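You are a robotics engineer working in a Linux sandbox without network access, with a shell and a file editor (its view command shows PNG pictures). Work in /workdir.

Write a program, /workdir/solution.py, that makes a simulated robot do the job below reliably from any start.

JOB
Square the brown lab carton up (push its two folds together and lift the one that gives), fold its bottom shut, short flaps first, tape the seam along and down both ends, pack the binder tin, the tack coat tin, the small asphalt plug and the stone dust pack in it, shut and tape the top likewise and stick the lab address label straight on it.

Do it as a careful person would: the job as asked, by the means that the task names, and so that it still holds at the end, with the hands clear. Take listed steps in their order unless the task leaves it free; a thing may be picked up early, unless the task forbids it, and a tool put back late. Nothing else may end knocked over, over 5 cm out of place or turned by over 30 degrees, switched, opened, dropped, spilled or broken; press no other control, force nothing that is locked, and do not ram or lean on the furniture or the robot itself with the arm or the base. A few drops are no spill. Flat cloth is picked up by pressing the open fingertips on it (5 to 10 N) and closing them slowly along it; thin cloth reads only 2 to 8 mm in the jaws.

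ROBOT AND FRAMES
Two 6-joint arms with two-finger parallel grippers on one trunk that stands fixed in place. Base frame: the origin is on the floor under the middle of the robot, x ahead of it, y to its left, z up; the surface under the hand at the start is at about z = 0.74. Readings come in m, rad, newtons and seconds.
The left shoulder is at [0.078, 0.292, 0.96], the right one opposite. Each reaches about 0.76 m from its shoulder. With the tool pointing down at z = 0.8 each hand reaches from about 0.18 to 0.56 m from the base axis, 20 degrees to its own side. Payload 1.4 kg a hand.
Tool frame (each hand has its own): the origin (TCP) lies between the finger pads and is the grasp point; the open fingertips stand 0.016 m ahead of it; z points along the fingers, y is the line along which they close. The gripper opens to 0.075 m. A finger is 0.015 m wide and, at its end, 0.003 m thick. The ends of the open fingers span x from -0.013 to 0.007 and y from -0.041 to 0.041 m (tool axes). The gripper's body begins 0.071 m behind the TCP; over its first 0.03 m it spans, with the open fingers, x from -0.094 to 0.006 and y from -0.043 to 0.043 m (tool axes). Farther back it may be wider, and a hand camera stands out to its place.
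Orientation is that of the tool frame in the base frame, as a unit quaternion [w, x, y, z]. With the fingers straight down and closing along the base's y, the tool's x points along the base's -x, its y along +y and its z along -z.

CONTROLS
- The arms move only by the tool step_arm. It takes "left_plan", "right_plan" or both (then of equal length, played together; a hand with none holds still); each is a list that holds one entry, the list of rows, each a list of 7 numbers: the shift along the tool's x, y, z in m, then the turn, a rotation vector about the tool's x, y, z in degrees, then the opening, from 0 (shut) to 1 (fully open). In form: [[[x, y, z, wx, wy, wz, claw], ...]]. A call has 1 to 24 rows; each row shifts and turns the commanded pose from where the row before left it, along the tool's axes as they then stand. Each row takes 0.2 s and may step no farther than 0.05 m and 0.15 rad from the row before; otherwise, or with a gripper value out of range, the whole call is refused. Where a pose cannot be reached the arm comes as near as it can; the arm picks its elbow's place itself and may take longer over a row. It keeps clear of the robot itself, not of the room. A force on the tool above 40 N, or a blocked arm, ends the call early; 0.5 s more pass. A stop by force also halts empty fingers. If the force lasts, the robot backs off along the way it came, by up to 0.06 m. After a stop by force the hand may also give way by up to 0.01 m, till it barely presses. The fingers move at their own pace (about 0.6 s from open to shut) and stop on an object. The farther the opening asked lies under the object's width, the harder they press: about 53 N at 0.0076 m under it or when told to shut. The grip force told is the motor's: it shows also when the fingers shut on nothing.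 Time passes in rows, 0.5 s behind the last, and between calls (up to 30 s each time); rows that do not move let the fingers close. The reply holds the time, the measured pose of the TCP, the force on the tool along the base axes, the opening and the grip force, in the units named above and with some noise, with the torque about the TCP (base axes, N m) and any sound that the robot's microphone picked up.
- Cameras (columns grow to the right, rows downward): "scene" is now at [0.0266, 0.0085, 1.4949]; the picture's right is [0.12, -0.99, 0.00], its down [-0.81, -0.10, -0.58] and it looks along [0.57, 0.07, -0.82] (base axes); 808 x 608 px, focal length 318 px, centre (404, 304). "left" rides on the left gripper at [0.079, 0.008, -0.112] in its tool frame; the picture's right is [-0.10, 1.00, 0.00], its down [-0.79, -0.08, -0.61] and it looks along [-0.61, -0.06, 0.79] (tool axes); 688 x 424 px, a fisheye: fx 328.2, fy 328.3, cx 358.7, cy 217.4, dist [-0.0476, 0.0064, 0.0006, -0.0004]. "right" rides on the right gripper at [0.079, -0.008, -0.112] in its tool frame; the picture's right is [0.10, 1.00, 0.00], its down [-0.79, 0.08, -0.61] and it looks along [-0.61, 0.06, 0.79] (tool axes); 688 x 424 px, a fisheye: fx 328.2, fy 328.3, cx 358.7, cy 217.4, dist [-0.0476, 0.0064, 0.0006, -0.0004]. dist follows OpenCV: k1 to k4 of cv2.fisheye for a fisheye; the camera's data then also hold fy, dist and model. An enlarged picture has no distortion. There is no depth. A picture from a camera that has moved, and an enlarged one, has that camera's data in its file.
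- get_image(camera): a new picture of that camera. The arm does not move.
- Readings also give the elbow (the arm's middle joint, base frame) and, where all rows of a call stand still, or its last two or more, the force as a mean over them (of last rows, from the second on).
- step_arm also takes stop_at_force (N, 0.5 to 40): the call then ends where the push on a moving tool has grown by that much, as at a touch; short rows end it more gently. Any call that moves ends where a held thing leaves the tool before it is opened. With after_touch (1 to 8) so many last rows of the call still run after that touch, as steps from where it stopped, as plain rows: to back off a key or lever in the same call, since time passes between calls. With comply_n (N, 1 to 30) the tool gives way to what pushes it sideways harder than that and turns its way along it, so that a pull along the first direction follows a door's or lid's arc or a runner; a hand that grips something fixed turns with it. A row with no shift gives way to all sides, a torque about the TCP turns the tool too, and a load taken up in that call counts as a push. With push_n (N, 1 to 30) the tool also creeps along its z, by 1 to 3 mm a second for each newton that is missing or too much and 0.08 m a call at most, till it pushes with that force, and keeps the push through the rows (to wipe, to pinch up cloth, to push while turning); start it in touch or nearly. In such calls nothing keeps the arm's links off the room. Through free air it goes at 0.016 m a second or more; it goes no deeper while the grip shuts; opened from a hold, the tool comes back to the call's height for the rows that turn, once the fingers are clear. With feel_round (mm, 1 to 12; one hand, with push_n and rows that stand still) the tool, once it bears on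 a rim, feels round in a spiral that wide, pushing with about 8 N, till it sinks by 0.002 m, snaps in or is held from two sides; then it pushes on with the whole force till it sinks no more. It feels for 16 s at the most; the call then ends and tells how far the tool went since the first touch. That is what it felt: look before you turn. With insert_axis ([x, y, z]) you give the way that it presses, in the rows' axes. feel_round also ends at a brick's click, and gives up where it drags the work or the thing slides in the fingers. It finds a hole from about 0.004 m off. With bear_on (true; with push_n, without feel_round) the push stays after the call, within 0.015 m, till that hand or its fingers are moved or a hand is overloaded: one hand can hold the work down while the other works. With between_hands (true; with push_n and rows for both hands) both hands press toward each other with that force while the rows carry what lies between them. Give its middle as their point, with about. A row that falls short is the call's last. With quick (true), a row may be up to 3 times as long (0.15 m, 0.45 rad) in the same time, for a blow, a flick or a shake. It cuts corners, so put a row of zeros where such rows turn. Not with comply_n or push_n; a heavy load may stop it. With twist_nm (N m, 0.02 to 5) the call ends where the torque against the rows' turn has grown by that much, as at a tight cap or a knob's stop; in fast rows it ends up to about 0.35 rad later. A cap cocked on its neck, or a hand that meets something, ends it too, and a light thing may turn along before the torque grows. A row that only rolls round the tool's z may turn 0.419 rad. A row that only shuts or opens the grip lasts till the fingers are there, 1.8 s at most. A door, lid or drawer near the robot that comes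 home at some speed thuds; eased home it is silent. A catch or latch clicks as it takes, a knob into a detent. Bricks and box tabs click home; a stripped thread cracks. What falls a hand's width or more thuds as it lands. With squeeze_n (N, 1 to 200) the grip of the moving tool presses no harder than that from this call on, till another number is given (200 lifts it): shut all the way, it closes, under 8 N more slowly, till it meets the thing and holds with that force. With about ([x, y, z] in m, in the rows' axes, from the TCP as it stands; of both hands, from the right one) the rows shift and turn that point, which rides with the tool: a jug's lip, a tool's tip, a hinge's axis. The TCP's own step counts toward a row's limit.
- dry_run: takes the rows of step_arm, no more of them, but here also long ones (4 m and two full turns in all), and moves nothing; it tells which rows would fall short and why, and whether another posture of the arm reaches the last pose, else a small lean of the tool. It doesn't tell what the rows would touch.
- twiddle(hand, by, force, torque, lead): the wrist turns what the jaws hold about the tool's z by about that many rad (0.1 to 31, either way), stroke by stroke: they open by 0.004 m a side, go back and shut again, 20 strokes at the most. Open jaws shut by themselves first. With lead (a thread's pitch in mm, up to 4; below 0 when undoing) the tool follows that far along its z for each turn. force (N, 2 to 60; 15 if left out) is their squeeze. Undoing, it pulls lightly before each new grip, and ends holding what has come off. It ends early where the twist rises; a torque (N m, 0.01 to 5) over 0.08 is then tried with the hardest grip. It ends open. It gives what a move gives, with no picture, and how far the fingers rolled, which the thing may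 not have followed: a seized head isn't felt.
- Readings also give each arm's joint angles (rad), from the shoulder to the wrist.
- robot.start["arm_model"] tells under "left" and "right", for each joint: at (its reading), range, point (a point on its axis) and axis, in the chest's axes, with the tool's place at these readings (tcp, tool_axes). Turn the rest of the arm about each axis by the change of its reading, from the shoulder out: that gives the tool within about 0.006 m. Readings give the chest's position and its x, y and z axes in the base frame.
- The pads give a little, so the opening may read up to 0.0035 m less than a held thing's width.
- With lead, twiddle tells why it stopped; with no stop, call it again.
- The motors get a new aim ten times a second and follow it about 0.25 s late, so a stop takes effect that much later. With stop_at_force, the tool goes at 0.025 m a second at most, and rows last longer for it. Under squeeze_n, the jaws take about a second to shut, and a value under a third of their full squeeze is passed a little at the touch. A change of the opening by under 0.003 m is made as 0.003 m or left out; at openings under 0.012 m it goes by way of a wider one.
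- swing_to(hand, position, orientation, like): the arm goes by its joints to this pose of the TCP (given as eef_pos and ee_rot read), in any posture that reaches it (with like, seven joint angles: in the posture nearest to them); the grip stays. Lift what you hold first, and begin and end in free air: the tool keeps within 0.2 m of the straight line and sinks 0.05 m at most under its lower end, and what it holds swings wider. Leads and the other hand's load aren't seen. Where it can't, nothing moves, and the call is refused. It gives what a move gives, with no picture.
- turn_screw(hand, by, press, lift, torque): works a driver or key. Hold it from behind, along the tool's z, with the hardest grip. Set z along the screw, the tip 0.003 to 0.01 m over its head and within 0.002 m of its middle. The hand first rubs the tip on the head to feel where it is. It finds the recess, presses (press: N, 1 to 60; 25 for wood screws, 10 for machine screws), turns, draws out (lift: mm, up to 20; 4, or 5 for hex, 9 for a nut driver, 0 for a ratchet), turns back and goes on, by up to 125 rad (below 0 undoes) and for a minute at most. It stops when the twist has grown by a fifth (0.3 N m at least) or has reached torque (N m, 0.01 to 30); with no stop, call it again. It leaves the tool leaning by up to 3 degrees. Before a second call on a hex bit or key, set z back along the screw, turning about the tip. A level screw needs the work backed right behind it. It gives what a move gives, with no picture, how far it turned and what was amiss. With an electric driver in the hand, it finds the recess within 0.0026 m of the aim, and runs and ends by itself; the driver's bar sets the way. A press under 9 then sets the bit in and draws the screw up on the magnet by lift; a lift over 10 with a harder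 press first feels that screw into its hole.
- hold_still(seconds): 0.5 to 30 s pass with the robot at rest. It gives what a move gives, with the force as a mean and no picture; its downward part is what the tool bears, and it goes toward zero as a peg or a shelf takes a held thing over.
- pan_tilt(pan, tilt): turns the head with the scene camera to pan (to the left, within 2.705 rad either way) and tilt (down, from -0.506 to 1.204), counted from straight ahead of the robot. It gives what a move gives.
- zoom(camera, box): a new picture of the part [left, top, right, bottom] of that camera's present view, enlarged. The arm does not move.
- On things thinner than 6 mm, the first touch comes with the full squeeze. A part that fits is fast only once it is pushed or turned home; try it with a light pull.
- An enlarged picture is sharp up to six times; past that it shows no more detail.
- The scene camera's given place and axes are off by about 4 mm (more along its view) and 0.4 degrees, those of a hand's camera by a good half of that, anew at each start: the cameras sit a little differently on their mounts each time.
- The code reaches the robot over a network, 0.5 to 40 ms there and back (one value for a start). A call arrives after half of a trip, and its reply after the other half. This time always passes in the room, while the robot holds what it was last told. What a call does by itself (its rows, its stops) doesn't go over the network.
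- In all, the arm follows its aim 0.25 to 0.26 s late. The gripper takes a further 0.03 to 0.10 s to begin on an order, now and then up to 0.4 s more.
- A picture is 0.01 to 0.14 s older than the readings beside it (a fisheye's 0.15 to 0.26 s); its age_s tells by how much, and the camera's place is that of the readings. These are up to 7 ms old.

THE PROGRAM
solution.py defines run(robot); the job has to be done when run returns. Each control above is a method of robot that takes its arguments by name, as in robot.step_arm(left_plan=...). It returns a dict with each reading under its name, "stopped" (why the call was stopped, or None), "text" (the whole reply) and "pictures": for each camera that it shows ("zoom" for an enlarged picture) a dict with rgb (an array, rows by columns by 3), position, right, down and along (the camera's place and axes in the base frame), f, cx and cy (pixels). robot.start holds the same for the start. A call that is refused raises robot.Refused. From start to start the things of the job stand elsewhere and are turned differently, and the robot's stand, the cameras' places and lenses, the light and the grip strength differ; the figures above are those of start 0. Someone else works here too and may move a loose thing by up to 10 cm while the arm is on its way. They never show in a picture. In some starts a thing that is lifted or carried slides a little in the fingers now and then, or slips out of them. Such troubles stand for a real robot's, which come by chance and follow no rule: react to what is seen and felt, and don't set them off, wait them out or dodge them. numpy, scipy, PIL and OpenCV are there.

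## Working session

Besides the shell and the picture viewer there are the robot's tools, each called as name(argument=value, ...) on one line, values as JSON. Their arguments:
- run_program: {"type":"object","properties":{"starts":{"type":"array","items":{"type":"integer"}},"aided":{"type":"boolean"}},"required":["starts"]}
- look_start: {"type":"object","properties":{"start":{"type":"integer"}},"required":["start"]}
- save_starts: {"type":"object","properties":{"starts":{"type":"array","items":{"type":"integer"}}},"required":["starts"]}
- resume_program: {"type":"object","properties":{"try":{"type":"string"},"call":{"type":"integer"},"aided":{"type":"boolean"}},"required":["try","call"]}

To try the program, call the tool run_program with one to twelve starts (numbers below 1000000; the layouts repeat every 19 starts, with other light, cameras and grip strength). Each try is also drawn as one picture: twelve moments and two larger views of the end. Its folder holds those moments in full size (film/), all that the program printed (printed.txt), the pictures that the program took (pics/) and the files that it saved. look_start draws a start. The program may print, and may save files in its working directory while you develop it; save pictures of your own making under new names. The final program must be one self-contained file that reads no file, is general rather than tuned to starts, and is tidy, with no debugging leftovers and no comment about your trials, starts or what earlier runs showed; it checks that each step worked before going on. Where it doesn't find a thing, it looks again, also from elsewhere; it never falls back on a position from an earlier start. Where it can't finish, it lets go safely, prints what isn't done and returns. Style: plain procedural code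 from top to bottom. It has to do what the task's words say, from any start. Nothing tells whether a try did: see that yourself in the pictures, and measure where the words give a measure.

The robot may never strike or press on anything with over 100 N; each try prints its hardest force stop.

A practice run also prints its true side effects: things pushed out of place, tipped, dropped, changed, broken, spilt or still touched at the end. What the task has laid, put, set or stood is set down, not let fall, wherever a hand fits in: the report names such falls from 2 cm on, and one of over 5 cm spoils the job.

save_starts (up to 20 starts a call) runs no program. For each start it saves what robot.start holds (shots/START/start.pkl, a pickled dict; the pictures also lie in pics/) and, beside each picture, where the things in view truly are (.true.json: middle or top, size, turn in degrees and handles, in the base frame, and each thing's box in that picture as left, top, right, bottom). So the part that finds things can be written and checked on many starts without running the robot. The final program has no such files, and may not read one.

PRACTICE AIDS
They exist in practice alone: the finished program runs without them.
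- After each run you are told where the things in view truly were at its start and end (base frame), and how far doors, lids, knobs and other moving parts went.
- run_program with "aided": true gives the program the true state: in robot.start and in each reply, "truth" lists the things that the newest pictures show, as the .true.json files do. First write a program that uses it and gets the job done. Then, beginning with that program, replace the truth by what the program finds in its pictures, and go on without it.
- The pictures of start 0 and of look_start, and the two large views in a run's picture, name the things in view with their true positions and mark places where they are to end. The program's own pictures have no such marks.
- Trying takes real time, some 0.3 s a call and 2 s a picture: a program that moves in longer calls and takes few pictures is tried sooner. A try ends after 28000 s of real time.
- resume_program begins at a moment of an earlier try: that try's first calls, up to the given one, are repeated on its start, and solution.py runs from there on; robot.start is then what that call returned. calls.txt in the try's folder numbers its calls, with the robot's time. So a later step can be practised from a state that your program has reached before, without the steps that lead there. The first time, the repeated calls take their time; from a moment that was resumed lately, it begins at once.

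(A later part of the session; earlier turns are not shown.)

```bash
cd /workdir; cat src/40_finding.py src/50_calibrate.py; cat dev/t10.py
```

```text
# ---------------------------------------------------------------- finding the things

# colour, height and radius to look at, and how much of the outline must have the colour
LOOKS = {"gun": ("gun", GUN_Z, 0.22, 0.75), "label": ("white", LABEL_Z, 0.11, 0.5),
         "binder tin": ("red", 0.758, 0.08, 0.55), "tack coat tin": ("blue", 0.758, 0.08, 0.55),
         "small asphalt plug": ("dark", 0.759, 0.08, 0.65), PACK: ("green", 0.757, 0.09, 0.4)}
MAP_STEP = 0.003


def table_map(picture, colour, z, ignore=()):
    """A colour's likeness seen from straight above, and the place of each cell."""
    grid = np.stack(np.meshgrid(np.arange(0.08, 1.1, MAP_STEP), np.arange(-0.9, 0.9, MAP_STEP), [z]), -1)[:, :, 0]
    image = likeness(picture.rgb, table_colour(picture), colour) * (1 - hidden(picture, ignore))
    return sample(picture, image, grid), grid


def blob(picture, colour, z, radius, ignore=()):
    """The place on the table where a colour best fills a disc and not the ring round it."""
    values, grid = table_map(picture, colour, z, ignore)
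    front, back, right, left = S.table
    on_table = (grid[..., 0] > front) & (grid[..., 0] < back - 0.03) & (grid[..., 1] > right + 0.03) & (grid[..., 1] < left - 0.03)
    reach = int(1.6 * radius / MAP_STEP)
    distance = np.hypot(*(np.indices((2 * reach + 1,) * 2) - reach)) * MAP_STEP
    disc, ring = distance < radius, (distance > 1.25 * radius) & (distance < 1.6 * radius)
    response = cv2.filter2D(values, -1, np.float32(disc / disc.sum() - ring / ring.sum())) * on_table
    return grid[np.unravel_index(response.argmax(), response.shape)]


def find_table(picture):
    """Front, back, right and left edge. The robot's plate may hide the front one."""
    values, grid = table_map(picture, "table", TABLE)
    xs, ys = grid[0, :, 0], grid[:, 0, 1]
    depth, span = int(0.7 / MAP_STEP), int(1.4 / MAP_STEP)
    across = np.convolve(values[:, (xs > 0.35) & (xs < 0.75)].mean(1) - 0.3, np.ones(span), "valid")
    right = ys[across.argmax()]
    profile = values[(ys > right + 0.03) & (ys < right + 1.37)].mean(0)
    drop = np.convolve(profile, np.r_[-np.ones(6), np.ones(6)], "same")
    back = xs[depth:][drop[depth:-6].argmax()]
    return np.array([back - 0.7, back, right, right + 1.4])


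def find_poster(picture):
    """The instruction sheet that leans at the back of the table."""
    view = aimed(picture, np.array([S.table[0] + 0.53, S.table[2:].mean(), TABLE + 0.12]), 0.42, 600)
    white = likeness(view.rgb, view.grey, "white") * (1 - hidden(view))
    shapes = cv2.findContours(np.uint8(white > 0.5), cv2.RETR_EXTERNAL, cv2.CHAIN_APPROX_SIMPLE)[0]
    inner = [cv2.convexHull(a) for a in shapes if a.min() > 0]
    if not inner:
        raise Trouble("the instruction sheet is not in view")
    view.rgb[:] = view.grey
    cv2.fillConvexPoly(view.rgb, max(inner, key=cv2.contourArea), (1.4 * view.grey).clip(0, 255).tolist())

    def sheet(n):
        return SimpleNamespace(at=n[:2], yaw=n[2], lean=n[3])

    numbers, share, _ = match([view], "white", lambda n: shape("poster", sheet(n)),
                              [S.table[0] + 0.46, S.table[2:].mean(), 0, 30], [0.03, 0.03, 3, 1.5])
    if share < 0.85:
        raise Trouble("the instruction sheet is not in view")
    return sheet(numbers)


def refine(name, picture, guess):
    """A small thing's place from one picture, near a guess; None if it isn't seen there."""
    colour, z, radius, need = LOOKS[name]
    view = aimed(picture, level(guess.at, z), radius, 300)
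    others = [other for other in S.things if other != name and other != "poster" and (name, other) != ("label", "feeder")]
    turns = [0] if name not in (PACK, "label") else [0, 45, 90, 135] if name == PACK else [-30, 0, 30]
    turning = 8 if name in (PACK, "label", "gun") else 0

    def parts_for(n):
        return shape(name, SimpleNamespace(at=n[:2], yaw=n[2]))[:2]

    fits = [match([view], colour, parts_for, [*guess.at[:2], guess.yaw + turn], [0.012, 0.012, turning], others)
            for turn in turns]
    numbers, share, visible = max(fits, key=lambda fit: fit[1])
    if share > need and visible > 0.55:
        return SimpleNamespace(at=numbers[:2], yaw=numbers[2])
    return None


def search(name, picture):
    """A first guess of a small thing's place from a picture of the whole table."""
    colour, z, _, _ = LOOKS[name]
    others = [other for other in S.things if other != name and (name, other) != ("label", "feeder")]
    if name == "label":
        return SimpleNamespace(at=blob(picture, colour, z, 0.048, others), yaw=0.0)
    if name != "gun":
        return SimpleNamespace(at=blob(picture, colour, z, 0.035 if name == PACK else 0.028, others), yaw=0.0)
    hub = blob(picture, "gun", GUN_Z, 0.054, others)
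    red = likeness(picture.rgb, table_colour(picture), "red")
    yaws = np.arange(-180, 180, 2.0)
    handle = np.linspace([-0.15, -0.018, 0], [-0.04, -0.018, 0], 12) - GUN_HUB
    yaw = yaws[sample(picture, red, np.array([hub + handle @ rot(Z, a).T for a in yaws])).mean(1).argmax()]
    return SimpleNamespace(at=hub - rot(Z, yaw) @ GUN_HUB, yaw=yaw)


def note(name, thing):
    if name == "label":
        thing.yaw = (thing.yaw + 90) % 180 - 90
        S.things["feeder"] = changed(thing, at=thing.at + 0.026 * toward(thing.yaw)[:2])
    S.things[name] = thing
    return thing


def seen_from_head(name, guess):
    _, z, radius, _ = LOOKS[name]
    return refine(name, close_up(level(guess.at, z), radius), guess)


def fit_carton(pictures, guess, fold=False):
    """The carton's place, and its fold angle if asked, near a guess; with how well it fits."""
    views = [aimed(picture, carton_centre(guess), 0.34) for picture in pictures]

    def carton(n):
        return changed(guess, at=n[:2], yaw=n[2], fold=n[3])

    numbers, share, visible = match(views, "card", lambda n: shape("carton", carton(n)),
                                    [*guess.at[:2], guess.yaw, guess.fold], [0.016, 0.016, 5, 6 * fold], ["gun"])
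    return carton(numbers), share if visible > 0.35 else 0.0


def find_flat_carton(picture):
    values, grid = table_map(picture, "bare card", TABLE + 0.012, ["poster", "gun"])
    solid = cv2.morphologyEx(np.uint8(values > 0.5), cv2.MORPH_OPEN, np.ones((7, 7), np.uint8))
    count, labels, stats, _ = cv2.connectedComponentsWithStats(cv2.dilate(solid, np.ones((5, 5), np.uint8)))
    if count < 2:
        raise Trouble("the flat carton is not in view")
    points = grid[labels == 1 + stats[1:, cv2.CC_STAT_AREA].argmax()]
    way = np.linalg.eigh(np.cov(points[:, :2].T))[1][:, 1]
    guess = SimpleNamespace(at=points.mean(0)[:2], yaw=heading(way) % 180 - 180, stance="lying", fold=2.0,
                            upper=(0, 0, 0, 0), lower=(0, 0, 0, 0))
    carton, share = fit_carton([close_up(carton_centre(guess), 0.3)], guess)
    if share < 0.85:
        raise Trouble("the flat carton is not in view")
    return carton


# ---------------------------------------------------------------- calibration

PATCH_STEP = 0.0015
# how far off the scene camera, an arm with its camera, and the sheet's fitted place may be
SCENE_SPREAD = np.array([0.005] * 3 + [0.007] * 3)
ARM_SPREAD = np.array([0.015, 0.015, 0.015, 0.06, 0.03, 0.06, 0.015, 0.008, 0.005] + [0.002] * 3 + [0.004] * 3)
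SHEET_SPREAD = np.array([0.01, 1.0, 1.0])


def patch(picture, image, centre, first, second, half):
    """A square of a plane, seen squarely."""
    steps = np.arange(-half, half + 1) * PATCH_STEP
    return cv2.GaussianBlur(sample(picture, image, centre + steps[:, None, None] * first + steps[:, None] * second), (0, 0), 1)


def brightness(picture):
    return picture.rgb.astype(np.float32).mean(-1)


def landmarks():
    """Squares of print on the sheet, the label and the lids, as the scene camera sees them."""
    sheet = shape("poster", S.things["poster"])[0]
    label = shape("label", S.things["label"])[0]
    faces = [(sheet.centre, 0.22, sheet.R[:, 1:].T, 17, product(np.linspace(-0.18, 0.18, 7), np.linspace(-0.115, 0.115, 5))),
             (label.centre, 0.1, label.R[:, :2].T, 17, [(-0.028, 0), (0.028, 0)])]
    for name in ITEMS:
        if name in S.things:
            lid = shape(name, S.things[name])[0]
            faces.append((lid.centre + lid.half[2] * Z, 0.08, lid.R[:, :2].T, 12, [(0, 0)]))
    marks = []
    for k, (centre, radius, ways, half, spots) in enumerate(faces):
        picture = close_up(centre, radius)
        for spot in spots:
            point = centre + np.array(spot) @ ways
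            look = patch(picture, brightness(picture), point, *ways, half)
            if look.std() > 6:
                marks.append(SimpleNamespace(point=point, ways=ways, half=half, look=look, on_sheet=k == 0,
                                             sight=picture.R.T @ (point - picture.position)))
    return marks


def sightings(picture, marks, points, reach):
    """Which landmarks a hand's picture shows near their expected points, and at which pixels."""
    image, found, pixels = brightness(picture), [], []
    for k, (mark, point) in enumerate(zip(marks, points)):
        sight = unit(point - picture.position)
        if sight @ picture.R[:, 2] < 0.55 or abs(sight @ cross(*mark.ways)) < 0.3:
            continue
        scores = cv2.matchTemplate(patch(picture, image, point, *mark.ways, mark.half + reach), mark.look, cv2.TM_CCOEFF_NORMED)
        i, j = np.unravel_index(scores.argmax(), scores.shape)
        if scores[i, j] > 0.75 and 0 < i < 2 * reach and 0 < j < 2 * reach:
            peak = [(a - c) / (2 * (a + c - 2 * b) - 1e-9) for a, b, c in (scores[i - 1:i + 2, j], scores[i, j - 1:j + 2])]
            found.append(k)
            pixels.append(project(picture, point + (np.array([i, j]) + peak - reach) * PATCH_STEP @ mark.ways))
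    return found, np.reshape(pixels, (-1, 2))


def solve_errors(marks, pictures):
    """The errors of the scene camera and of both arms that make all pictures agree on the landmarks.
    Also gives, for each picture, how many landmarks then fit."""
    spread = np.r_[SCENE_SPREAD, ARM_SPREAD, ARM_SPREAD, SHEET_SPREAD]
    poster = S.things["poster"]
    sights = np.array([mark.sight for mark in marks])
    heights = np.array([mark.point[2] for mark in marks])
    on_sheet = np.array([mark.on_sheet for mark in marks])

    def unpack(numbers):
        n = numbers * spread
        errors = {"scene": n[:6], "left": n[6:21], "right": n[21:36]}
        head = corrected(S.overview, errors)
        sheet = shape("poster", changed(poster, at=poster.at + [n[36], 0], yaw=poster.yaw + n[37], lean=poster.lean + n[38]))[0]
        ways = sights @ head.R.T
        points = head.position + ways * ((heights - head.position[2]) / ways[:, 2])[:, None]
        points[on_sheet] = meet(head, ways[on_sheet], sheet.centre, sheet.R[:, 0])
        return errors, points

    def misses(numbers):
        errors, points = unpack(numbers)
        return [project(corrected(picture, errors), points[found]) - pixels for picture, (found, pixels) in zip(pictures, seen)]

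    def residuals(numbers, scale):
        miss = np.vstack(misses(numbers))
        return np.r_[(miss / (1 + (miss ** 2).sum(1, keepdims=True) / scale ** 2) ** 0.4).ravel() / scale, numbers]

    numbers = np.zeros(len(spread))
    for reach, scales in ((45, (20, 6)), (12, (3,)), (5, (1.2,))):
        errors, points = unpack(numbers)
        seen = [sightings(corrected(picture, errors), marks, points, reach) for picture in pictures]
        for scale in scales:
            numbers = least_squares(residuals, numbers, args=(scale,), max_nfev=12, diff_step=1e-4).x
    return unpack(numbers)[0], [int((np.hypot(*miss.T) < 2).sum()) for miss in misses(numbers)]


"""offline test of survey and calibration on the pictures of run 071"""
import sys,pickle,glob,time,numpy as np
np.set_printoptions(precision=4,suppress=True,linewidth=200)
src=''.join(open(f).read() for f in sorted(glob.glob('/workdir/src/[1-5]*.py'))); exec(compile(src,'src','exec'))
def load(f): return pickle.load(open(f,'rb'))
def pic_of(f,cam):
    d=load(f); S.reply=d['state']; return developed(dict(d['state'],pictures={'k':d}),'k',cam),d
def pose(h): return read_pose(S.reply,h)
def width(h): return S.reply[h+'_grip_width']
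def close_up(p,r):
    best=S.overview
    for z in zooms:
        uv=project(z,p+r*0.6*BOX_CORNERS*[1,1,0])
        if (uv>0).all() and (uv<[808,608]).all() and z.f>best.f: best=z
    return best
NAMES={'gun':'red tape gun','label':'lab address label'}
def survey(f):
    global zooms
    S.error={'scene':np.zeros(6),'left':np.zeros(15),'right':np.zeros(15)}; S.grey={c:np.full(3,140.) for c in S.error}; S.things={}
    zooms=[pic_of(g,'scene')[0] for g in glob.glob(f.rsplit('/',1)[0]+'/z?.pkl')]
    S.overview,d=pic_of(f,'scene'); T={t['name']:t for t in d['truth']}; t0=time.time()
    S.table=find_table(S.overview); S.things['poster']=find_poster(S.overview); print(f,S.table,S.things['poster'])
    for n in['gun','carton','label',*ITEMS]:
        if n=='carton':
            c=S.things[n]=find_flat_carton(S.overview); t=T['brown lab carton inside']; a=t['yaw']; tr=np.array(t['top'])+0.0445*toward(a+90)+0.085*toward(a); print('  carton',((c.at-tr[:2])*1000).round(1),round(c.yaw-a,1),end='');continue
        th=seen_from_head(n,search(n,S.overview)); t=T.get(NAMES.get(n,n))
        if th is not None: note(n,th)
        if th is None or t is None: print('  %s MISSING'%n,th,end=''); continue
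        note(n,th); print(' ',n.split()[-2:][0],((th.at-t['centre'][:2])*1000).round(1),round((th.yaw-t['yaw']-90*(n=='label')+90)%180-90,1) if n in('gun','label',PACK) else '',end='')
    print('  %.1fs'%(time.time()-t0))
if __name__=='__main__':
  for s in(4,8,13,17): survey(f'/workdir/runs/070_start{s}/b.pkl')
  for s in(9,2,15):
    survey(f'/workdir/runs/071_start{s}/s0.pkl'); marks=landmarks(); t0=time.time()
    pics=[pic_of(f,f.split('/')[-1][:-6])[0] for f in sorted(glob.glob(f'/workdir/runs/071_start{s}/[lr]*[0-9].pkl'))]
    errors,counts=solve_errors(marks,pics); print(len(marks),counts,time.time()-t0)
    print(errors['scene']*1000,*[(np.degrees(errors[h][:6]).round(2),(errors[h][6:]*1000).round(1)) for h in SIDE],sep='\n')
```

```bash
cd /workdir; cat dev/lib.py; cat dev/use.sh; cat dev/mock.py
```

```text
import time, pickle, os, sys
import numpy as np
from kin import *
from PIL import Image
np.set_printoptions(precision=4,suppress=True,linewidth=220)
DOWN=np.diag([-1.0,1,-1])
X,Y,Z=np.eye(3)
ST={}
def pose(h):
    r=ST['r']; w,x,y,z=r[h+'_ee_rot']
    return np.array(r[h+'_eef_pos']),Rot.from_quat([x,y,z,w]).as_matrix()
def quat(R):
    x,y,z,w=Rot.from_matrix(R).as_quat(); return [w,x,y,z]
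def rv(R): return Rot.from_matrix(R).as_rotvec()
def begin(robot):
    ST.update(robot=robot,r=robot.start,cmd={},claw={},t0=time.time(),n=0,truth={})
    for h in SIDE:
        ST['cmd'][h]=pose(h); w=robot.start[h+'_grip_width']
        ST['claw'][h]=0.0 if robot.start[h+'_grasp_force']>3 else min(1.0,w/0.075)
    note(robot.start); ST['V']={}
    if robot.start['time']>0.5:
        import glob
        key=np.hstack(stamp(robot.start)); best=(1e9,None)
        for f in sorted(glob.glob('/workdir/runs/*/cmdlog.pkl'))[::-1][:60]:
            try: L=pickle.load(open(f,'rb'))
            except Exception: continue
            for k in L:
                d=np.abs((np.hstack(k)-key)*[0.002,1,1,1,1,1,1]).max()
                if d<best[0]-1e-9: best=(d,L[k],f)
        if best[0]>0.008: print('no command log for this moment',key,best[0])
        else: ST['cmd'],ST['claw'],T,ST['V']=pickle.loads(best[1]); ST['truth']={**T,**ST['truth']}
def stamp(r): return (r['time'],tuple(r['left_eef_pos']),tuple(r['right_eef_pos']))
LOG={}
def log_state():
    LOG[stamp(ST['r'])]=pickle.dumps((ST['cmd'],ST['claw'],ST['truth'],ST['V']))
    if len(LOG)%10==0: save_log()
def save_log():
    if LOG: pickle.dump(LOG,open('cmdlog.pkl','wb'))
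import atexit; atexit.register(save_log)
def note(r):
    for t in r.get('truth',[]) or []: ST['truth'][t['name']]=t
def call(name,**kw):
    r=getattr(ST['robot'],name)(**kw); ST['n']+=1; note(r)
    if 'left_eef_pos' in r: ST['r']=r
    ST.setdefault('heard',[]).extend(l.split(':',1)[1].strip() for l in r['text'].split('\n') if l.startswith('heard'))
    log_state()
    return r
def tool(az=0,pitch=0,roll=0,yaw=0):
    """tool down, pitched forward by pitch, heading az, rolled about own z"""
    return rot(Z,az)@rot(Y,-pitch)@DOWN@rot(X,-yaw)@rot(Z,roll)
def play(paths,**kw):
    """paths: hand -> list of (p,R,claw) one per row"""
    n=len(next(iter(paths.values()))); r=None
    for i in range(0,n,24):
        args={}
        for h,path in paths.items():
            p,R=ST['cmd'][h]; rows=[]
            for p1,R1,c in path[i:i+24]:
                rows.append([*map(float,R.T@(p1-p)),*map(float,np.degrees(rv(R.T@R1))),float(c)]); p,R=p1,R1
            args[h+'_plan']=[rows]; ST['cmd'][h]=(p,R); ST['claw'][h]=c
        r=call('step_arm',**args,**kw)
        if 'out of reach' in r['text']:
            raise RuntimeError([l for l in r['text'].split('\n') if 'out of reach' in l])
        if r['stopped']:
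            for h in paths: ST['cmd'][h]=pose(h)
            log_state(); break
    return r
def between(a,b,s):
    return a[0]+(b[0]-a[0])*s, a[1]@Rot.from_rotvec(rv(a[1].T@b[1])*s).as_matrix()
def nrows(a,b,step,turn): return max(1,int(np.ceil(max(np.linalg.norm(b[0]-a[0])/step,np.linalg.norm(rv(a[1].T@b[1]))/turn)-1e-6)))
def move2(goals,step=0.03,turn=0.12,claw=None,**kw):
    """goals: hand -> list of (p,R) waypoints, equal length"""
    paths={h:[] for h in goals}; cur={h:ST['cmd'][h] for h in goals}
    for k in range(len(next(iter(goals.values())))):
        nxt={h:(np.array(g[k][0],float) if g[k][0] is not None else cur[h][0], g[k][1] if g[k][1] is not None else cur[h][1]) for h,g in goals.items()}
        n=max(nrows(cur[h],nxt[h],step,turn) for h in goals)
        for h in goals:
            c=ST['claw'][h] if claw is None else (claw.get(h,ST['claw'][h]) if isinstance(claw,dict) else claw)
            paths[h]+=[(*between(cur[h],nxt[h],(i+1)/n),c) for i in range(n)]
        cur=nxt
    return play(paths,**kw)
def move(h,p=None,R=None,**kw): return move2({h:[(p,R)]},**kw)
def shift(h,d,**kw): return move(h,ST['cmd'][h][0]+np.array(d,float),None,**kw)
def grip(h,c,n=1,**kw): return play({h:[(*ST['cmd'][h],c)]*n},**kw)
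def jpath(h,a,b,step=0.04,turn=0.13):
    qa,qb=ik(h,*a),ik(h,*b)
    assert qb is not None, ('unreachable',h,b[0])
    if margin(h,*b)<0: print('  !! limit',h,b[0],qb)
    n=1
    while True:
        P=[a]+[fk(h,qa+(qb-qa)*(i+1)/n)[:2] for i in range(n)]
        if all(nrows(P[i],P[i+1],step,turn)==1 for i in range(n)): return P[1:]
        n+=1
def travel2(goals,claw=None,**kw):
    paths={}
    for h,ws in goals.items():
        cur=ST['cmd'][h]; P=[]
        for p,R in ws:
            b=(np.array(p,float),R); P+=jpath(h,cur,b,**kw); cur=b
        c=ST['claw'][h] if claw is None else (claw.get(h,ST['claw'][h]) if isinstance(claw,dict) else claw)
        paths[h]=[(p,R,c) for p,R in P]
    n=max(map(len,paths.values()))
    return play({h:P+[P[-1]]*(n-len(P)) for h,P in paths.items()})
def travel(h,p,R,**kw): return travel2({h:[(p,R)]},**kw)
def show(tag,*hs):
    r=ST['r']; s=f"[{ST['n']}] {tag} t={r['time']} rt={time.time()-ST['t0']:.0f}"
    for h in hs:
        p,R=pose(h); pc,Rc=ST['cmd'][h]
        s+=f" | {h[0]} p={p} e={((p-pc)*1000).round(1)} er={np.degrees(rv(R@Rc.T)).round(1)} F={r[h+'_force']} w={r[h+'_grip_width']}"
    snd=[l for l in r['text'].split('\n') if 'sound' in l or 'heard' in l or 'short' in l]
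    print(s,r['stopped'] or '',*snd,flush=True)
def snap(name,cam='scene',box=None):
    r=call('zoom',camera=cam,box=[float(b) for b in box]) if box is not None else call('get_image',camera=cam)
    pic=r['pictures']['zoom' if box is not None else cam]
    if name:
        Image.fromarray(pic['rgb']).save(name+'.png'); pickle.dump(dict(pic,state={k:v for k,v in ST['r'].items() if k not in('pictures','text')},truth=r.get('truth')),open(name+'.pkl','wb'))
    if box is None: ST['cam_'+cam]=pic
    return pic
def project(pic,P):
    d=np.asarray(P,float)-pic['position']; x,y,z=d@pic['right'],d@pic['down'],d@pic['along']
    if pic.get('model')=='fisheye':
        r=np.hypot(x,y)+1e-12; th=np.arctan2(r,z); k=pic['dist']
        td=th*(1+k[0]*th**2+k[1]*th**4+k[2]*th**6+k[3]*th**8)
        return np.stack([pic['cx']+pic['f']*td*x/r,pic['cy']+pic.get('fy',pic['f'])*td*y/r],-1)
    return np.stack([pic['cx']+pic['f']*x/z,pic['cy']+pic['f']*y/z],-1)
def ray(pic,uv):
    uv=np.asarray(uv,float); x=(uv[...,0]-pic['cx'])/pic['f']; y=(uv[...,1]-pic['cy'])/pic.get('fy',pic['f']); z=np.ones_like(x)
    if pic.get('model')=='fisheye':
        td=np.hypot(x,y)+1e-12; th=td.copy(); k=pic['dist']
        for _ in range(8): th=td/(1+k[0]*th**2+k[1]*th**4+k[2]*th**6+k[3]*th**8)
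        x,y,z=x/td*np.sin(th),y/td*np.sin(th),np.cos(th)
    d=x[...,None]*pic['right']+y[...,None]*pic['down']+z[...,None]*pic['along']
    return d/np.linalg.norm(d,axis=-1,keepdims=True)
def on_level(pic,uv,z):
    d=ray(pic,uv); return pic['position']+d*((z-pic['position'][2])/d[...,2])[...,None]
def snap_at(name,P,half):
    """zoomed scene picture round a point"""
    pic=ST.get('cam_scene') or ST['robot'].start['pictures'].get('scene') or snap(None)
    ST['cam_scene']=pic
    u,v=project(pic,P); w=half*pic['f']/((np.array(P)-pic['position'])@pic['along'])
    return snap(name,'scene',[max(0,u-w*1.33),max(0,v-w),min(808,u+w*1.33),min(608,v+w)])
def angles():
    return ' '.join(f"{n[17:].replace(' ','_')}={t['now']:.0f}" for n,t in sorted(ST['truth'].items()) if 'now' in t)
def tipto(tip,R): return (np.array(tip,float)-0.016*R[:,2],R)
def short():
    T=ST['truth']; s=''
    for n in('right wall','left wall','back wall','left bottom flap','right bottom flap','front bottom flap','back bottom flap','left top flap','right top flap','front top flap','back top flap'):
        t=T.get('brown lab carton '+n)
        if t: s+=' %s=%.0f'%(''.join(w[0] for w in n.split()),t['now'])
    t=T.get('brown lab carton inside',{})
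    return s+f" in={t.get('top')} {t.get('yaw')}"
KP=np.array([80,80,80,10,10,10.])
def jac(h,q):
    p,R,_=fk(h,q); J=np.zeros((6,6))
    for i in range(6):
        d=q.copy(); d[i]+=1e-5; p1,R1,_=fk(h,d); J[:3,i]=(p1-p)/1e-5; J[3:,i]=rv(R1@R.T)/1e-5
    return J
def loaded(h,p,R,F,at=None,M=None):
    """commanded pose that makes the hand at (p,R) push with force F at the point at"""
    q=ik(h,p,R); at=p+0.016*R[:,2] if at is None else at
    W=np.r_[F,np.cross(at-p,F)+(0 if M is None else M)]
    return fk(h,q+jac(h,q).T@W/KP)[:2]
def joints(tag,h):
    q=ik(h,*pose(h)); qc=ik(h,*ST['cmd'][h]); r=ST['r']
    tau=jac(h,q).T@np.r_[r[h+'_force'],r[h+'_wrist_torque']]
    print('   ',tag,h,'dq',(q-qc).round(3),'tau',tau.round(2),'k',(tau/(q-qc)).round(0))
def _quad(a,b,c,d,n=5,m=4):
    s=np.linspace(0,1,n)[:,None,None]; t=np.linspace(0,1,m)[None,:,None]
    a,b,c,d=map(np.array,(a,b,c,d))
    return ((1-s)*((1-t)*a+t*b)+s*((1-t)*c+t*d)).reshape(-1,3)
def _box(x,y,z,n=0.015):
    g=[np.linspace(a,b,max(2,int(round(abs(b-a)/n))+1)) for a,b in(x,y,z)]
    return np.stack(np.meshgrid(*g),-1).reshape(-1,3)
def hand_points(w=0.0):
    P=[]
    for s in(1,-1):
        for t0,t1 in((0,0),(0.003,0.026)):
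            P.append(_quad([-0.008,s*(w/2+t0),0.016],[0.007,s*(w/2+t0),0.016],[-0.06,s*(w/2+t1),-0.042],[0.016,s*(w/2+t1),-0.042],8,5))
        P.append(_box((-0.092,0.018),(s*w/2,s*(w/2+0.028)),(-0.062,-0.046)))
    P.append(_box((-0.096,0.02),(-0.045,0.045),(-0.08,-0.056))); P.append(_box((-0.096,-0.08),(-0.058,0),(-0.06,-0.046)))
    P.append(_box((-0.08,-0.01),(-0.035,0.035),(-0.135,-0.08),0.02)); P.append(_box((-0.1,-0.08),(-0.035,0.035),(-0.105,-0.08),0.02))
    P.append(_box((0.07,0.1),(-0.02,0.02),(-0.135,-0.105))); P.append(_box((0,0.07),(-0.005,0.005),(-0.125,-0.115)))
    P.append(_box((-0.085,0.0),(-0.042,0.042),(-0.2,-0.135),0.03))
    return np.vstack(P)
def box_dist(P,c,R,half):
    d=np.abs((P-c)@R)-half
    return np.linalg.norm(np.maximum(d,0),axis=-1)+np.minimum(d.max(-1),0)
def cyl_dist(P,c,r,top):
    d=np.stack([np.linalg.norm(P[...,:2]-np.array(c)[:2],axis=-1)-r,P[...,2]-top],-1)
    return np.linalg.norm(np.maximum(d,0),axis=-1)+np.minimum(d.max(-1),0)
def gaps(p,R,w=0.0,T=None):
    T=T or ST['truth']; P=p+hand_points(w)@R.T; o={}
    t=T.get('label feeder')
    if t: o['feeder']=box_dist(P,np.array(t['centre']),rot(Z,t['yaw']),np.array(t['size'])/2).min()
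    t=T.get('lab address label')
    if t: o['label']=box_dist(P,np.array(t['centre']),rot(Z,t['yaw']),np.array([0.038,0.057,0.001])).min()
    t=T.get('red tape gun')
    if t:
        G=rot(Z,t['yaw']); c=np.array(t['centre'])
        o['gun']=min(cyl_dist(P,c+G@[0.036,0.009,0],0.054,0.798).min(),cyl_dist(P,c+G@[0.142,-0.05,0],0.025,0.798).min(),box_dist(P,c+G@[-0.092,-0.018,0],G,np.array([0.062,0.011,0.018])).min())
    for n in('binder tin','tack coat tin','small asphalt plug','stone dust pack'):
        if n in T: o['items']=min(o.get('items',1),cyl_dist(P,T[n]['centre'],0.045 if 'pack' in n else 0.028,0.778).min())
    return {k:round(float(v),3) for k,v in o.items()}
def carton_frame():
    t=ST['truth']['brown lab carton inside']; yaw=t['yaw']; a=np.radians(yaw); u=np.array([np.cos(a),np.sin(a),0]); v=np.cross(Z,u)
    return np.array([*t['top'][:2],0.74])+0.0445*v,u,v,yaw
def wrist_force(h,at=None):
    """force that the hand exerts at the point at (fingertip), from the wrist's deflection; only the part across the arm"""
    p,R=pose(h); q=ik(h,p,R); qc=ik(h,*ST['cmd'][h]); J=jac(h,q); at=p+0.016*R[:,2] if at is None else at
    Jp=J[:3]+np.cross(J[3:].T,at-p).T
    tau=KP*(qc-q); W=np.array([.04,.04,.04,1,1,1])[:,None]
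    return np.linalg.lstsq(W*Jp.T,W[:,0]*tau,rcond=None)[0],tau
def body_gap(h,p,R,w=0):
    q=ik(h,p,R)
    if q is None: return -1
    H=p+hand_points(w)@R.T; s,e,wr,c=fk(h,q)[2]; d=unit(e-s); t=np.clip((H-s)@d,0,0.264)
    return min(np.maximum(H[:,0]-0.145,H[:,2]-0.86).min()-0.015,np.linalg.norm(H-s-t[:,None]*d,axis=1).min()-0.045,
               cyl_dist(H,(0.06,0.3*SIDE[h]),0.06,0.96).min(),np.hypot(H[:,0],H[:,1]).min()-0.05,min(np.hypot(*wr[:2]),np.hypot(*c[:2]))-0.095)
def apart(a,b,wa=0,wb=0):
    from scipy.spatial import cKDTree
    return round(float(cKDTree(a[0]+hand_points(wa)@a[1].T).query(b[0]+hand_points(wb)@b[1].T)[0].min()),3)
def tip(h):
    p,R=pose(h); return p+0.016*R[:,2]
def cs(a): return np.cos(np.radians(a)),np.sin(np.radians(a))
def arm_points(h,p,R,w=0):
    """points and radii that cover hand, wrist and forearm"""
    H=p+hand_points(w)@R.T; q=ik(h,p,R)
    if q is None: return H,np.zeros(len(H))
    s,e,wr,c=fk(h,q)[2]; L=np.vstack([np.linspace(e,wr,8),np.linspace(wr,c,3)])
    return np.vstack([H,L]),np.r_[np.zeros(len(H)),np.full(len(L),0.04)]
def arms_apart(a,b,wa=0,wb=0):
    from scipy.spatial.distance import cdist
    A,ra=arm_points('left',*a,wa); B,rb=arm_points('right',*b,wb)
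    return round(float((cdist(A,B)-ra[:,None]-rb).min()),3)
def dry(paths):
    args={}
    for h,P in paths.items():
        p,R=ST['cmd'][h]; rows=[]
        for p1,R1 in P:
            rows.append([*map(float,R.T@(p1-p)),*map(float,np.degrees(rv(R.T@R1))),0.0]); p,R=p1,R1
        args[h+'_plan']=[rows]
    return call('dry_run',**args)['text']
def touch(h,d,force=10,step=0.002):
    """move by d until contact; returns measured TCP at contact or None"""
    p,R=ST['cmd'][h]; d=np.array(d,float); n=int(np.ceil(np.linalg.norm(d)/step))
    r=play({h:[(p+d*(i+1)/n,R,ST['claw'][h]) for i in range(n)]},stop_at_force=force)
    if r['stopped']: ST['last_stop']=r['stopped']; return pose(h)[0]
def settle(h,p,tol=0.001,n=5,axes=(1,1,1)):
    """nudge the command until the measured TCP is at p"""
    for k in range(n):
        e=(p-pose(h)[0])*axes
        if np.abs(e).max()<tol: return
        shift(h,e)
def finger(P,R,side,w=0.075):
    """pose that puts the inner edge of one fingertip at P; side: +1 the +y finger"""
    return (np.array(P,float)-0.016*R[:,2]-side*w/2*R[:,1],R)
def ftip(h,side,w=None):
    p,R=pose(h); w=ST['r'][h+'_grip_width'] if w is None else w
    return p+0.016*R[:,2]+side*w/2*R[:,1]
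def gun_frame():
    t=ST['truth']['red tape gun']; return np.array(t['centre']),rot(Z,t['yaw']),t['yaw']
def park(claw=None):
    travel2({'left':[([0.3,0.4,1.0],tool(0))],'right':[([0.3,-0.4,1.0],tool(0))]},claw=claw)
def tr(n):
    t=ST['truth'].get(n,{}); return {k:t[k] for k in('centre','yaw','tilt') if k in t}
def box_pose():
    """centre of the four walls, u (along the seam), a (tube axis, bottom to top), from the truth"""
    T=ST['truth']; g=lambda n,k: np.array(T['brown lab carton '+n][k])
    l,r=g('left wall','centre'),g('right wall','centre')
    return (l+r)/2,unit(r-l),-unit(g('left wall','axis')+g('right wall','axis'))
def side_tool(n,d,gam):
    """tool that meets a wall (inward normal n), leaning by gam along d; camera toward the wall"""
    z=cs(gam)[0]*n+cs(gam)[1]*d; x=cs(gam)[1]*n-cs(gam)[0]*d
    return np.column_stack([x,np.cross(z,x),z])
def edge(P,R):
    """pose that puts the camera-side edge of the fingertips at P"""
    return (np.array(P,float)-0.016*R[:,2]-0.007*R[:,0],R)
def etip(h):
    p,R=pose(h); return p+0.016*R[:,2]+0.007*R[:,0]
def fresh():
    for n in [n for n in ST['truth'] if 'carton' in n]: ST.setdefault('old',{})[n]=ST['truth'].pop(n)
    snap(None); miss=[n for n in ST['old'] if n not in ST['truth']]
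    for n in miss: ST['truth'][n]=ST['old'][n]
    return [n[17:] for n in miss]

def squeeze_pose(h,c,u,phi,out=0.0,f=0,gam=42):
    n=u*SIDE[h]; R=side_tool(n,-cs(phi)[0]*Z+cs(phi)[1]*np.cross(Z,u),gam); P=c-n*(0.129+out)
    return loaded(h,*edge(P,R),f*n,at=P) if f else edge(P,R)
def carry(xy,yaw,phi=20):
    fresh(); c,u,a=box_pose(); u=unit(u*[1,1,0])
    if u[1]>0: u=-u
    y0=np.degrees(np.arctan2(u[1],u[0])); c1=np.array([*xy,c[2]]); U=lambda y:np.array([*cs(y),0])
    travel2({h:[squeeze_pose(h,c+0.05*Z,u,phi,0.06),squeeze_pose(h,c,u,phi,0.02)] for h in SIDE},claw=1)
    W=[(c,y0,0,0),(c,y0,0,12),(c+0.02*Z,y0,0,12)]+[(c+(c1-c)*s+0.02*Z,y0+(yaw-y0)*s,0,12) for s in np.linspace(0,1,6)[1:]]+[(c1,yaw,0,12),(c1,yaw,0,0),(c1,yaw,0.03,0),(c1+0.04*Z,yaw,0.06,0)]
    move2({h:[squeeze_pose(h,p,U(y),phi,o,f) for p,y,o,f in W] for h in SIDE},step=0.008)
GRIP=np.array([-0.055,-0.018,0.003]); GT=np.diag([1.,-1,-1]); ROLLER=GT@(np.array([0.142,-0.0505,0])-GRIP); GCOM=GT@(np.array([0.01,0,0])-GRIP)
def gun_pose(P,u,lam,F=(0,0,0),h='right'):
    """command that puts the roller's middle at P, handle leading by lam, pushing with F"""
    v=np.cross(Z,u); x=-cs(lam)[0]*Z+cs(lam)[1]*u; R=np.column_stack([x,np.cross(v,x),v]); p=P-R@ROLLER
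    W=4.9*Z; F=np.array(F,float)
    return loaded(h,p,R,F+W,at=p,M=np.cross(R@ROLLER,F)+np.cross(R@GCOM,W))
def roller(h='right'):
    p,R=pose(h); return p+R@ROLLER
def flat_frame():
    c,u,a=box_pose(); u=unit(u*[1,1,0]); u=u if u[1]<0 else -u
    return c,u,np.cross(Z,u),np.degrees(np.arctan2(u[1],u[0]))

def heard():
    h=ST.get('heard',[]); ST['heard']=[]; return ' '.join(h)
def look_pose(h,target,eye_hint,dist=0.25,best=1):
    """pose whose hand camera looks at target from about the direction eye_hint"""
    out=[]; along=np.array([-0.61,-0.06*SIDE[h],0.79]); cam=np.array([0.079,0.008*SIDE[h],-0.112])
    for az in range(-90,91,15):
        for pitch in range(-15,106,15):
            for roll in range(-105,106,15):
                for yaw in(-45,-20,0,20,45):
                    R=tool(az,pitch,roll,yaw); d=R@unit(along+[0.1,0,-0.25]); s=d@unit(-np.array(eye_hint,float))
                    if s<0.95: continue
                    p=np.array(target)-dist*d-R@cam
                    if margin(h,p,R)>0.1 and body_gap(h,p,R,0.075)>0 and (p+hand_points(0.075)@R.T)[:,2].min()>0.78: out.append((s+0.1*min(0.4,margin(h,p,R)),p,R))
    return max(out,key=lambda o:o[0])[1:]
def zoom_at(name,h,P,half=70):
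    pic=snap(None,h); a,b=project(pic,P); return snap(name,h,[max(0,a-half*1.4),max(0,b-half),min(688,a+half*1.4),min(424,b+half)])
MOCK=os.getcwd()=='/tmp/mock' or any('mock' in a for a in sys.argv[:1])
def quarter(c,u,P0,P1,yaw1,ztop,gam=45):
    """grip at P0, turn by 90 degrees about u, set down with the grip at P1"""
    y0=np.degrees(np.arctan2(u[1],u[0])); U=lambda y:np.array([*cs(y),0]); hp=lambda h,p,y,phi,o,f: squeeze_pose(h,p,U(y),phi,o,f,gam)
    travel2({h:[hp(h,P0+0.1*Z,y0,45,0.06,0),hp(h,P0+0.02*Z,y0,62,0.03,0)] for h in SIDE},claw=1)
    A=np.r_[P0[:2],ztop]; B=np.r_[P1[:2],ztop]
    W=[(P0,y0,62,0.01,0),(P0,y0,62,0,0),(P0,y0,62,0,12),(A,y0,62,0,12)]
    move2({h:[hp(h,*w) for w in W] for h in SIDE},step=0.008); snap(None); print('lifted',box_pose(),wrist_force('left')[0],wrist_force('right')[0])
    W=[(A+(B-A)*s,y0+(yaw1-y0)*min(1,2*s),62-90*s,0,12) for s in np.linspace(0,1,19)[1:]]
    move2({h:[hp(h,*w) for w in W] for h in SIDE},step=0.015); snap(None); print('turned',box_pose()); show('','left','right')
    W=[(P1,yaw1,-28,0,12),(P1,yaw1,-28,0,6),(P1,yaw1,-28,0,0),(P1,yaw1,-20,0.03,0),(P1+0.08*Z,yaw1,0,0.06,0)]
    move2({h:[hp(h,*w) for w in W] for h in SIDE},step=0.008); print(fresh(),box_pose(),short(),heard())
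#!/bin/bash
# make solution.py a thin wrapper round a dev script
{ echo "import sys; sys.path.insert(0,'/workdir/dev')"; cat /workdir/dev/$1; } > /workdir/solution.py
"""kinematic stand-in for the robot: python mock.py script.py start  (static truth, perfect tracking)"""
import sys,runpy,pickle,os
sys.path.insert(0,'/workdir/dev')
from lib import *
from layouts import truth
class Mock:
    class Refused(Exception): pass
    def __init__(s,n,over=None):
        s.start=pickle.load(open(f'/workdir/shots/{n}/start.pkl','rb')); s.T=truth(n); s.T.update(over or {}); s.start['truth']=list(s.T.values())
        s.r={k:v for k,v in s.start.items() if k not in('pictures','truth')}; s.n=0; s.warn=set()
        s.P={}
        for h in SIDE:
            w,x,y,z=s.r[h+'_ee_rot']; s.P[h]=(np.array(s.r[h+'_eef_pos']),Rot.from_quat([x,y,z,w]).as_matrix())
    def reply(s,**k):
        s.n+=1
        for h in SIDE: s.r[h+'_eef_pos']=list(s.P[h][0]); s.r[h+'_ee_rot']=quat(s.P[h][1])
        return dict(s.r,text='',stopped=None,**k)
    def say(s,*a):
        if (s.n,a[0],a[1]) not in s.warn: s.warn.add((s.n,a[0],a[1])); print('   MOCK call',s.n+1,*a)
    def step_arm(s,**kw):
        pl={h:kw[h+'_plan'][0] for h in SIDE if h+'_plan' in kw}
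        worst={}
        for i in range(len(next(iter(pl.values())))):
            for h,rows in pl.items():
                r=np.array(rows[i]); p,R=s.P[h]; s.P[h]=(p+R@r[:3],R@Rot.from_rotvec(np.radians(r[3:6])).as_matrix()); s.r[h+'_grip_width']=0.075*r[6]
                if margin(h,*s.P[h])<0: s.say(h,'limit',s.P[h][0],ik(h,*s.P[h]))
                if -1<body_gap(h,*s.P[h],0.075*r[6])<0: s.say(h,'body',s.P[h][0])
                g=gaps(*s.P[h],0.075*r[6],s.T)
                for k,x in g.items():
                    if x<worst.get((h,k),(0.004,))[0]: worst[h,k]=(x,s.P[h][0])
            d=arms_apart(s.P['left'],s.P['right'],s.r['left_grip_width'],s.r['right_grip_width'])
            if d<0.03: s.say('both','near',d)
        for k,x in worst.items(): s.say(*k,*x)
        return dict(s.reply(),stopped='touch' if 'stop_at_force' in kw else None)
    def get_image(s,camera): return s.reply(pictures={camera:s.start['pictures'][camera]},truth=list(s.T.values()))
    def zoom(s,camera,box): return s.reply(pictures={'zoom':s.start['pictures'][camera]},truth=list(s.T.values()))
    def hold_still(s,seconds): return s.reply()
    def pan_tilt(s,pan,tilt): return s.reply()
if __name__=='__main__':
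    f=os.path.abspath(sys.argv[1]); os.makedirs('/tmp/mock',exist_ok=True); os.chdir('/tmp/mock')
    if sys.argv[2].isdigit(): M=Mock(int(sys.argv[2]))
    else:   # run folder and robot time: the logged state at that moment
        L=pickle.load(open(f'/workdir/runs/{sys.argv[2]}/cmdlog.pkl','rb')); key=[k for k in L if k[0]<=float(sys.argv[3])+0.06][-1]
        cmd,claw,T,V=pickle.loads(L[key]); M=Mock(int(sys.argv[2].split('start')[1])%19,T); M.P=dict(cmd)
        for h,p in zip(SIDE,key[1:]): M.r[h+'_grip_width']=0.075*claw[h]; M.start[h+'_eef_pos']=list(p)
        M.start['time']=key[0]
    runpy.run_path(f)['run'](M)
```

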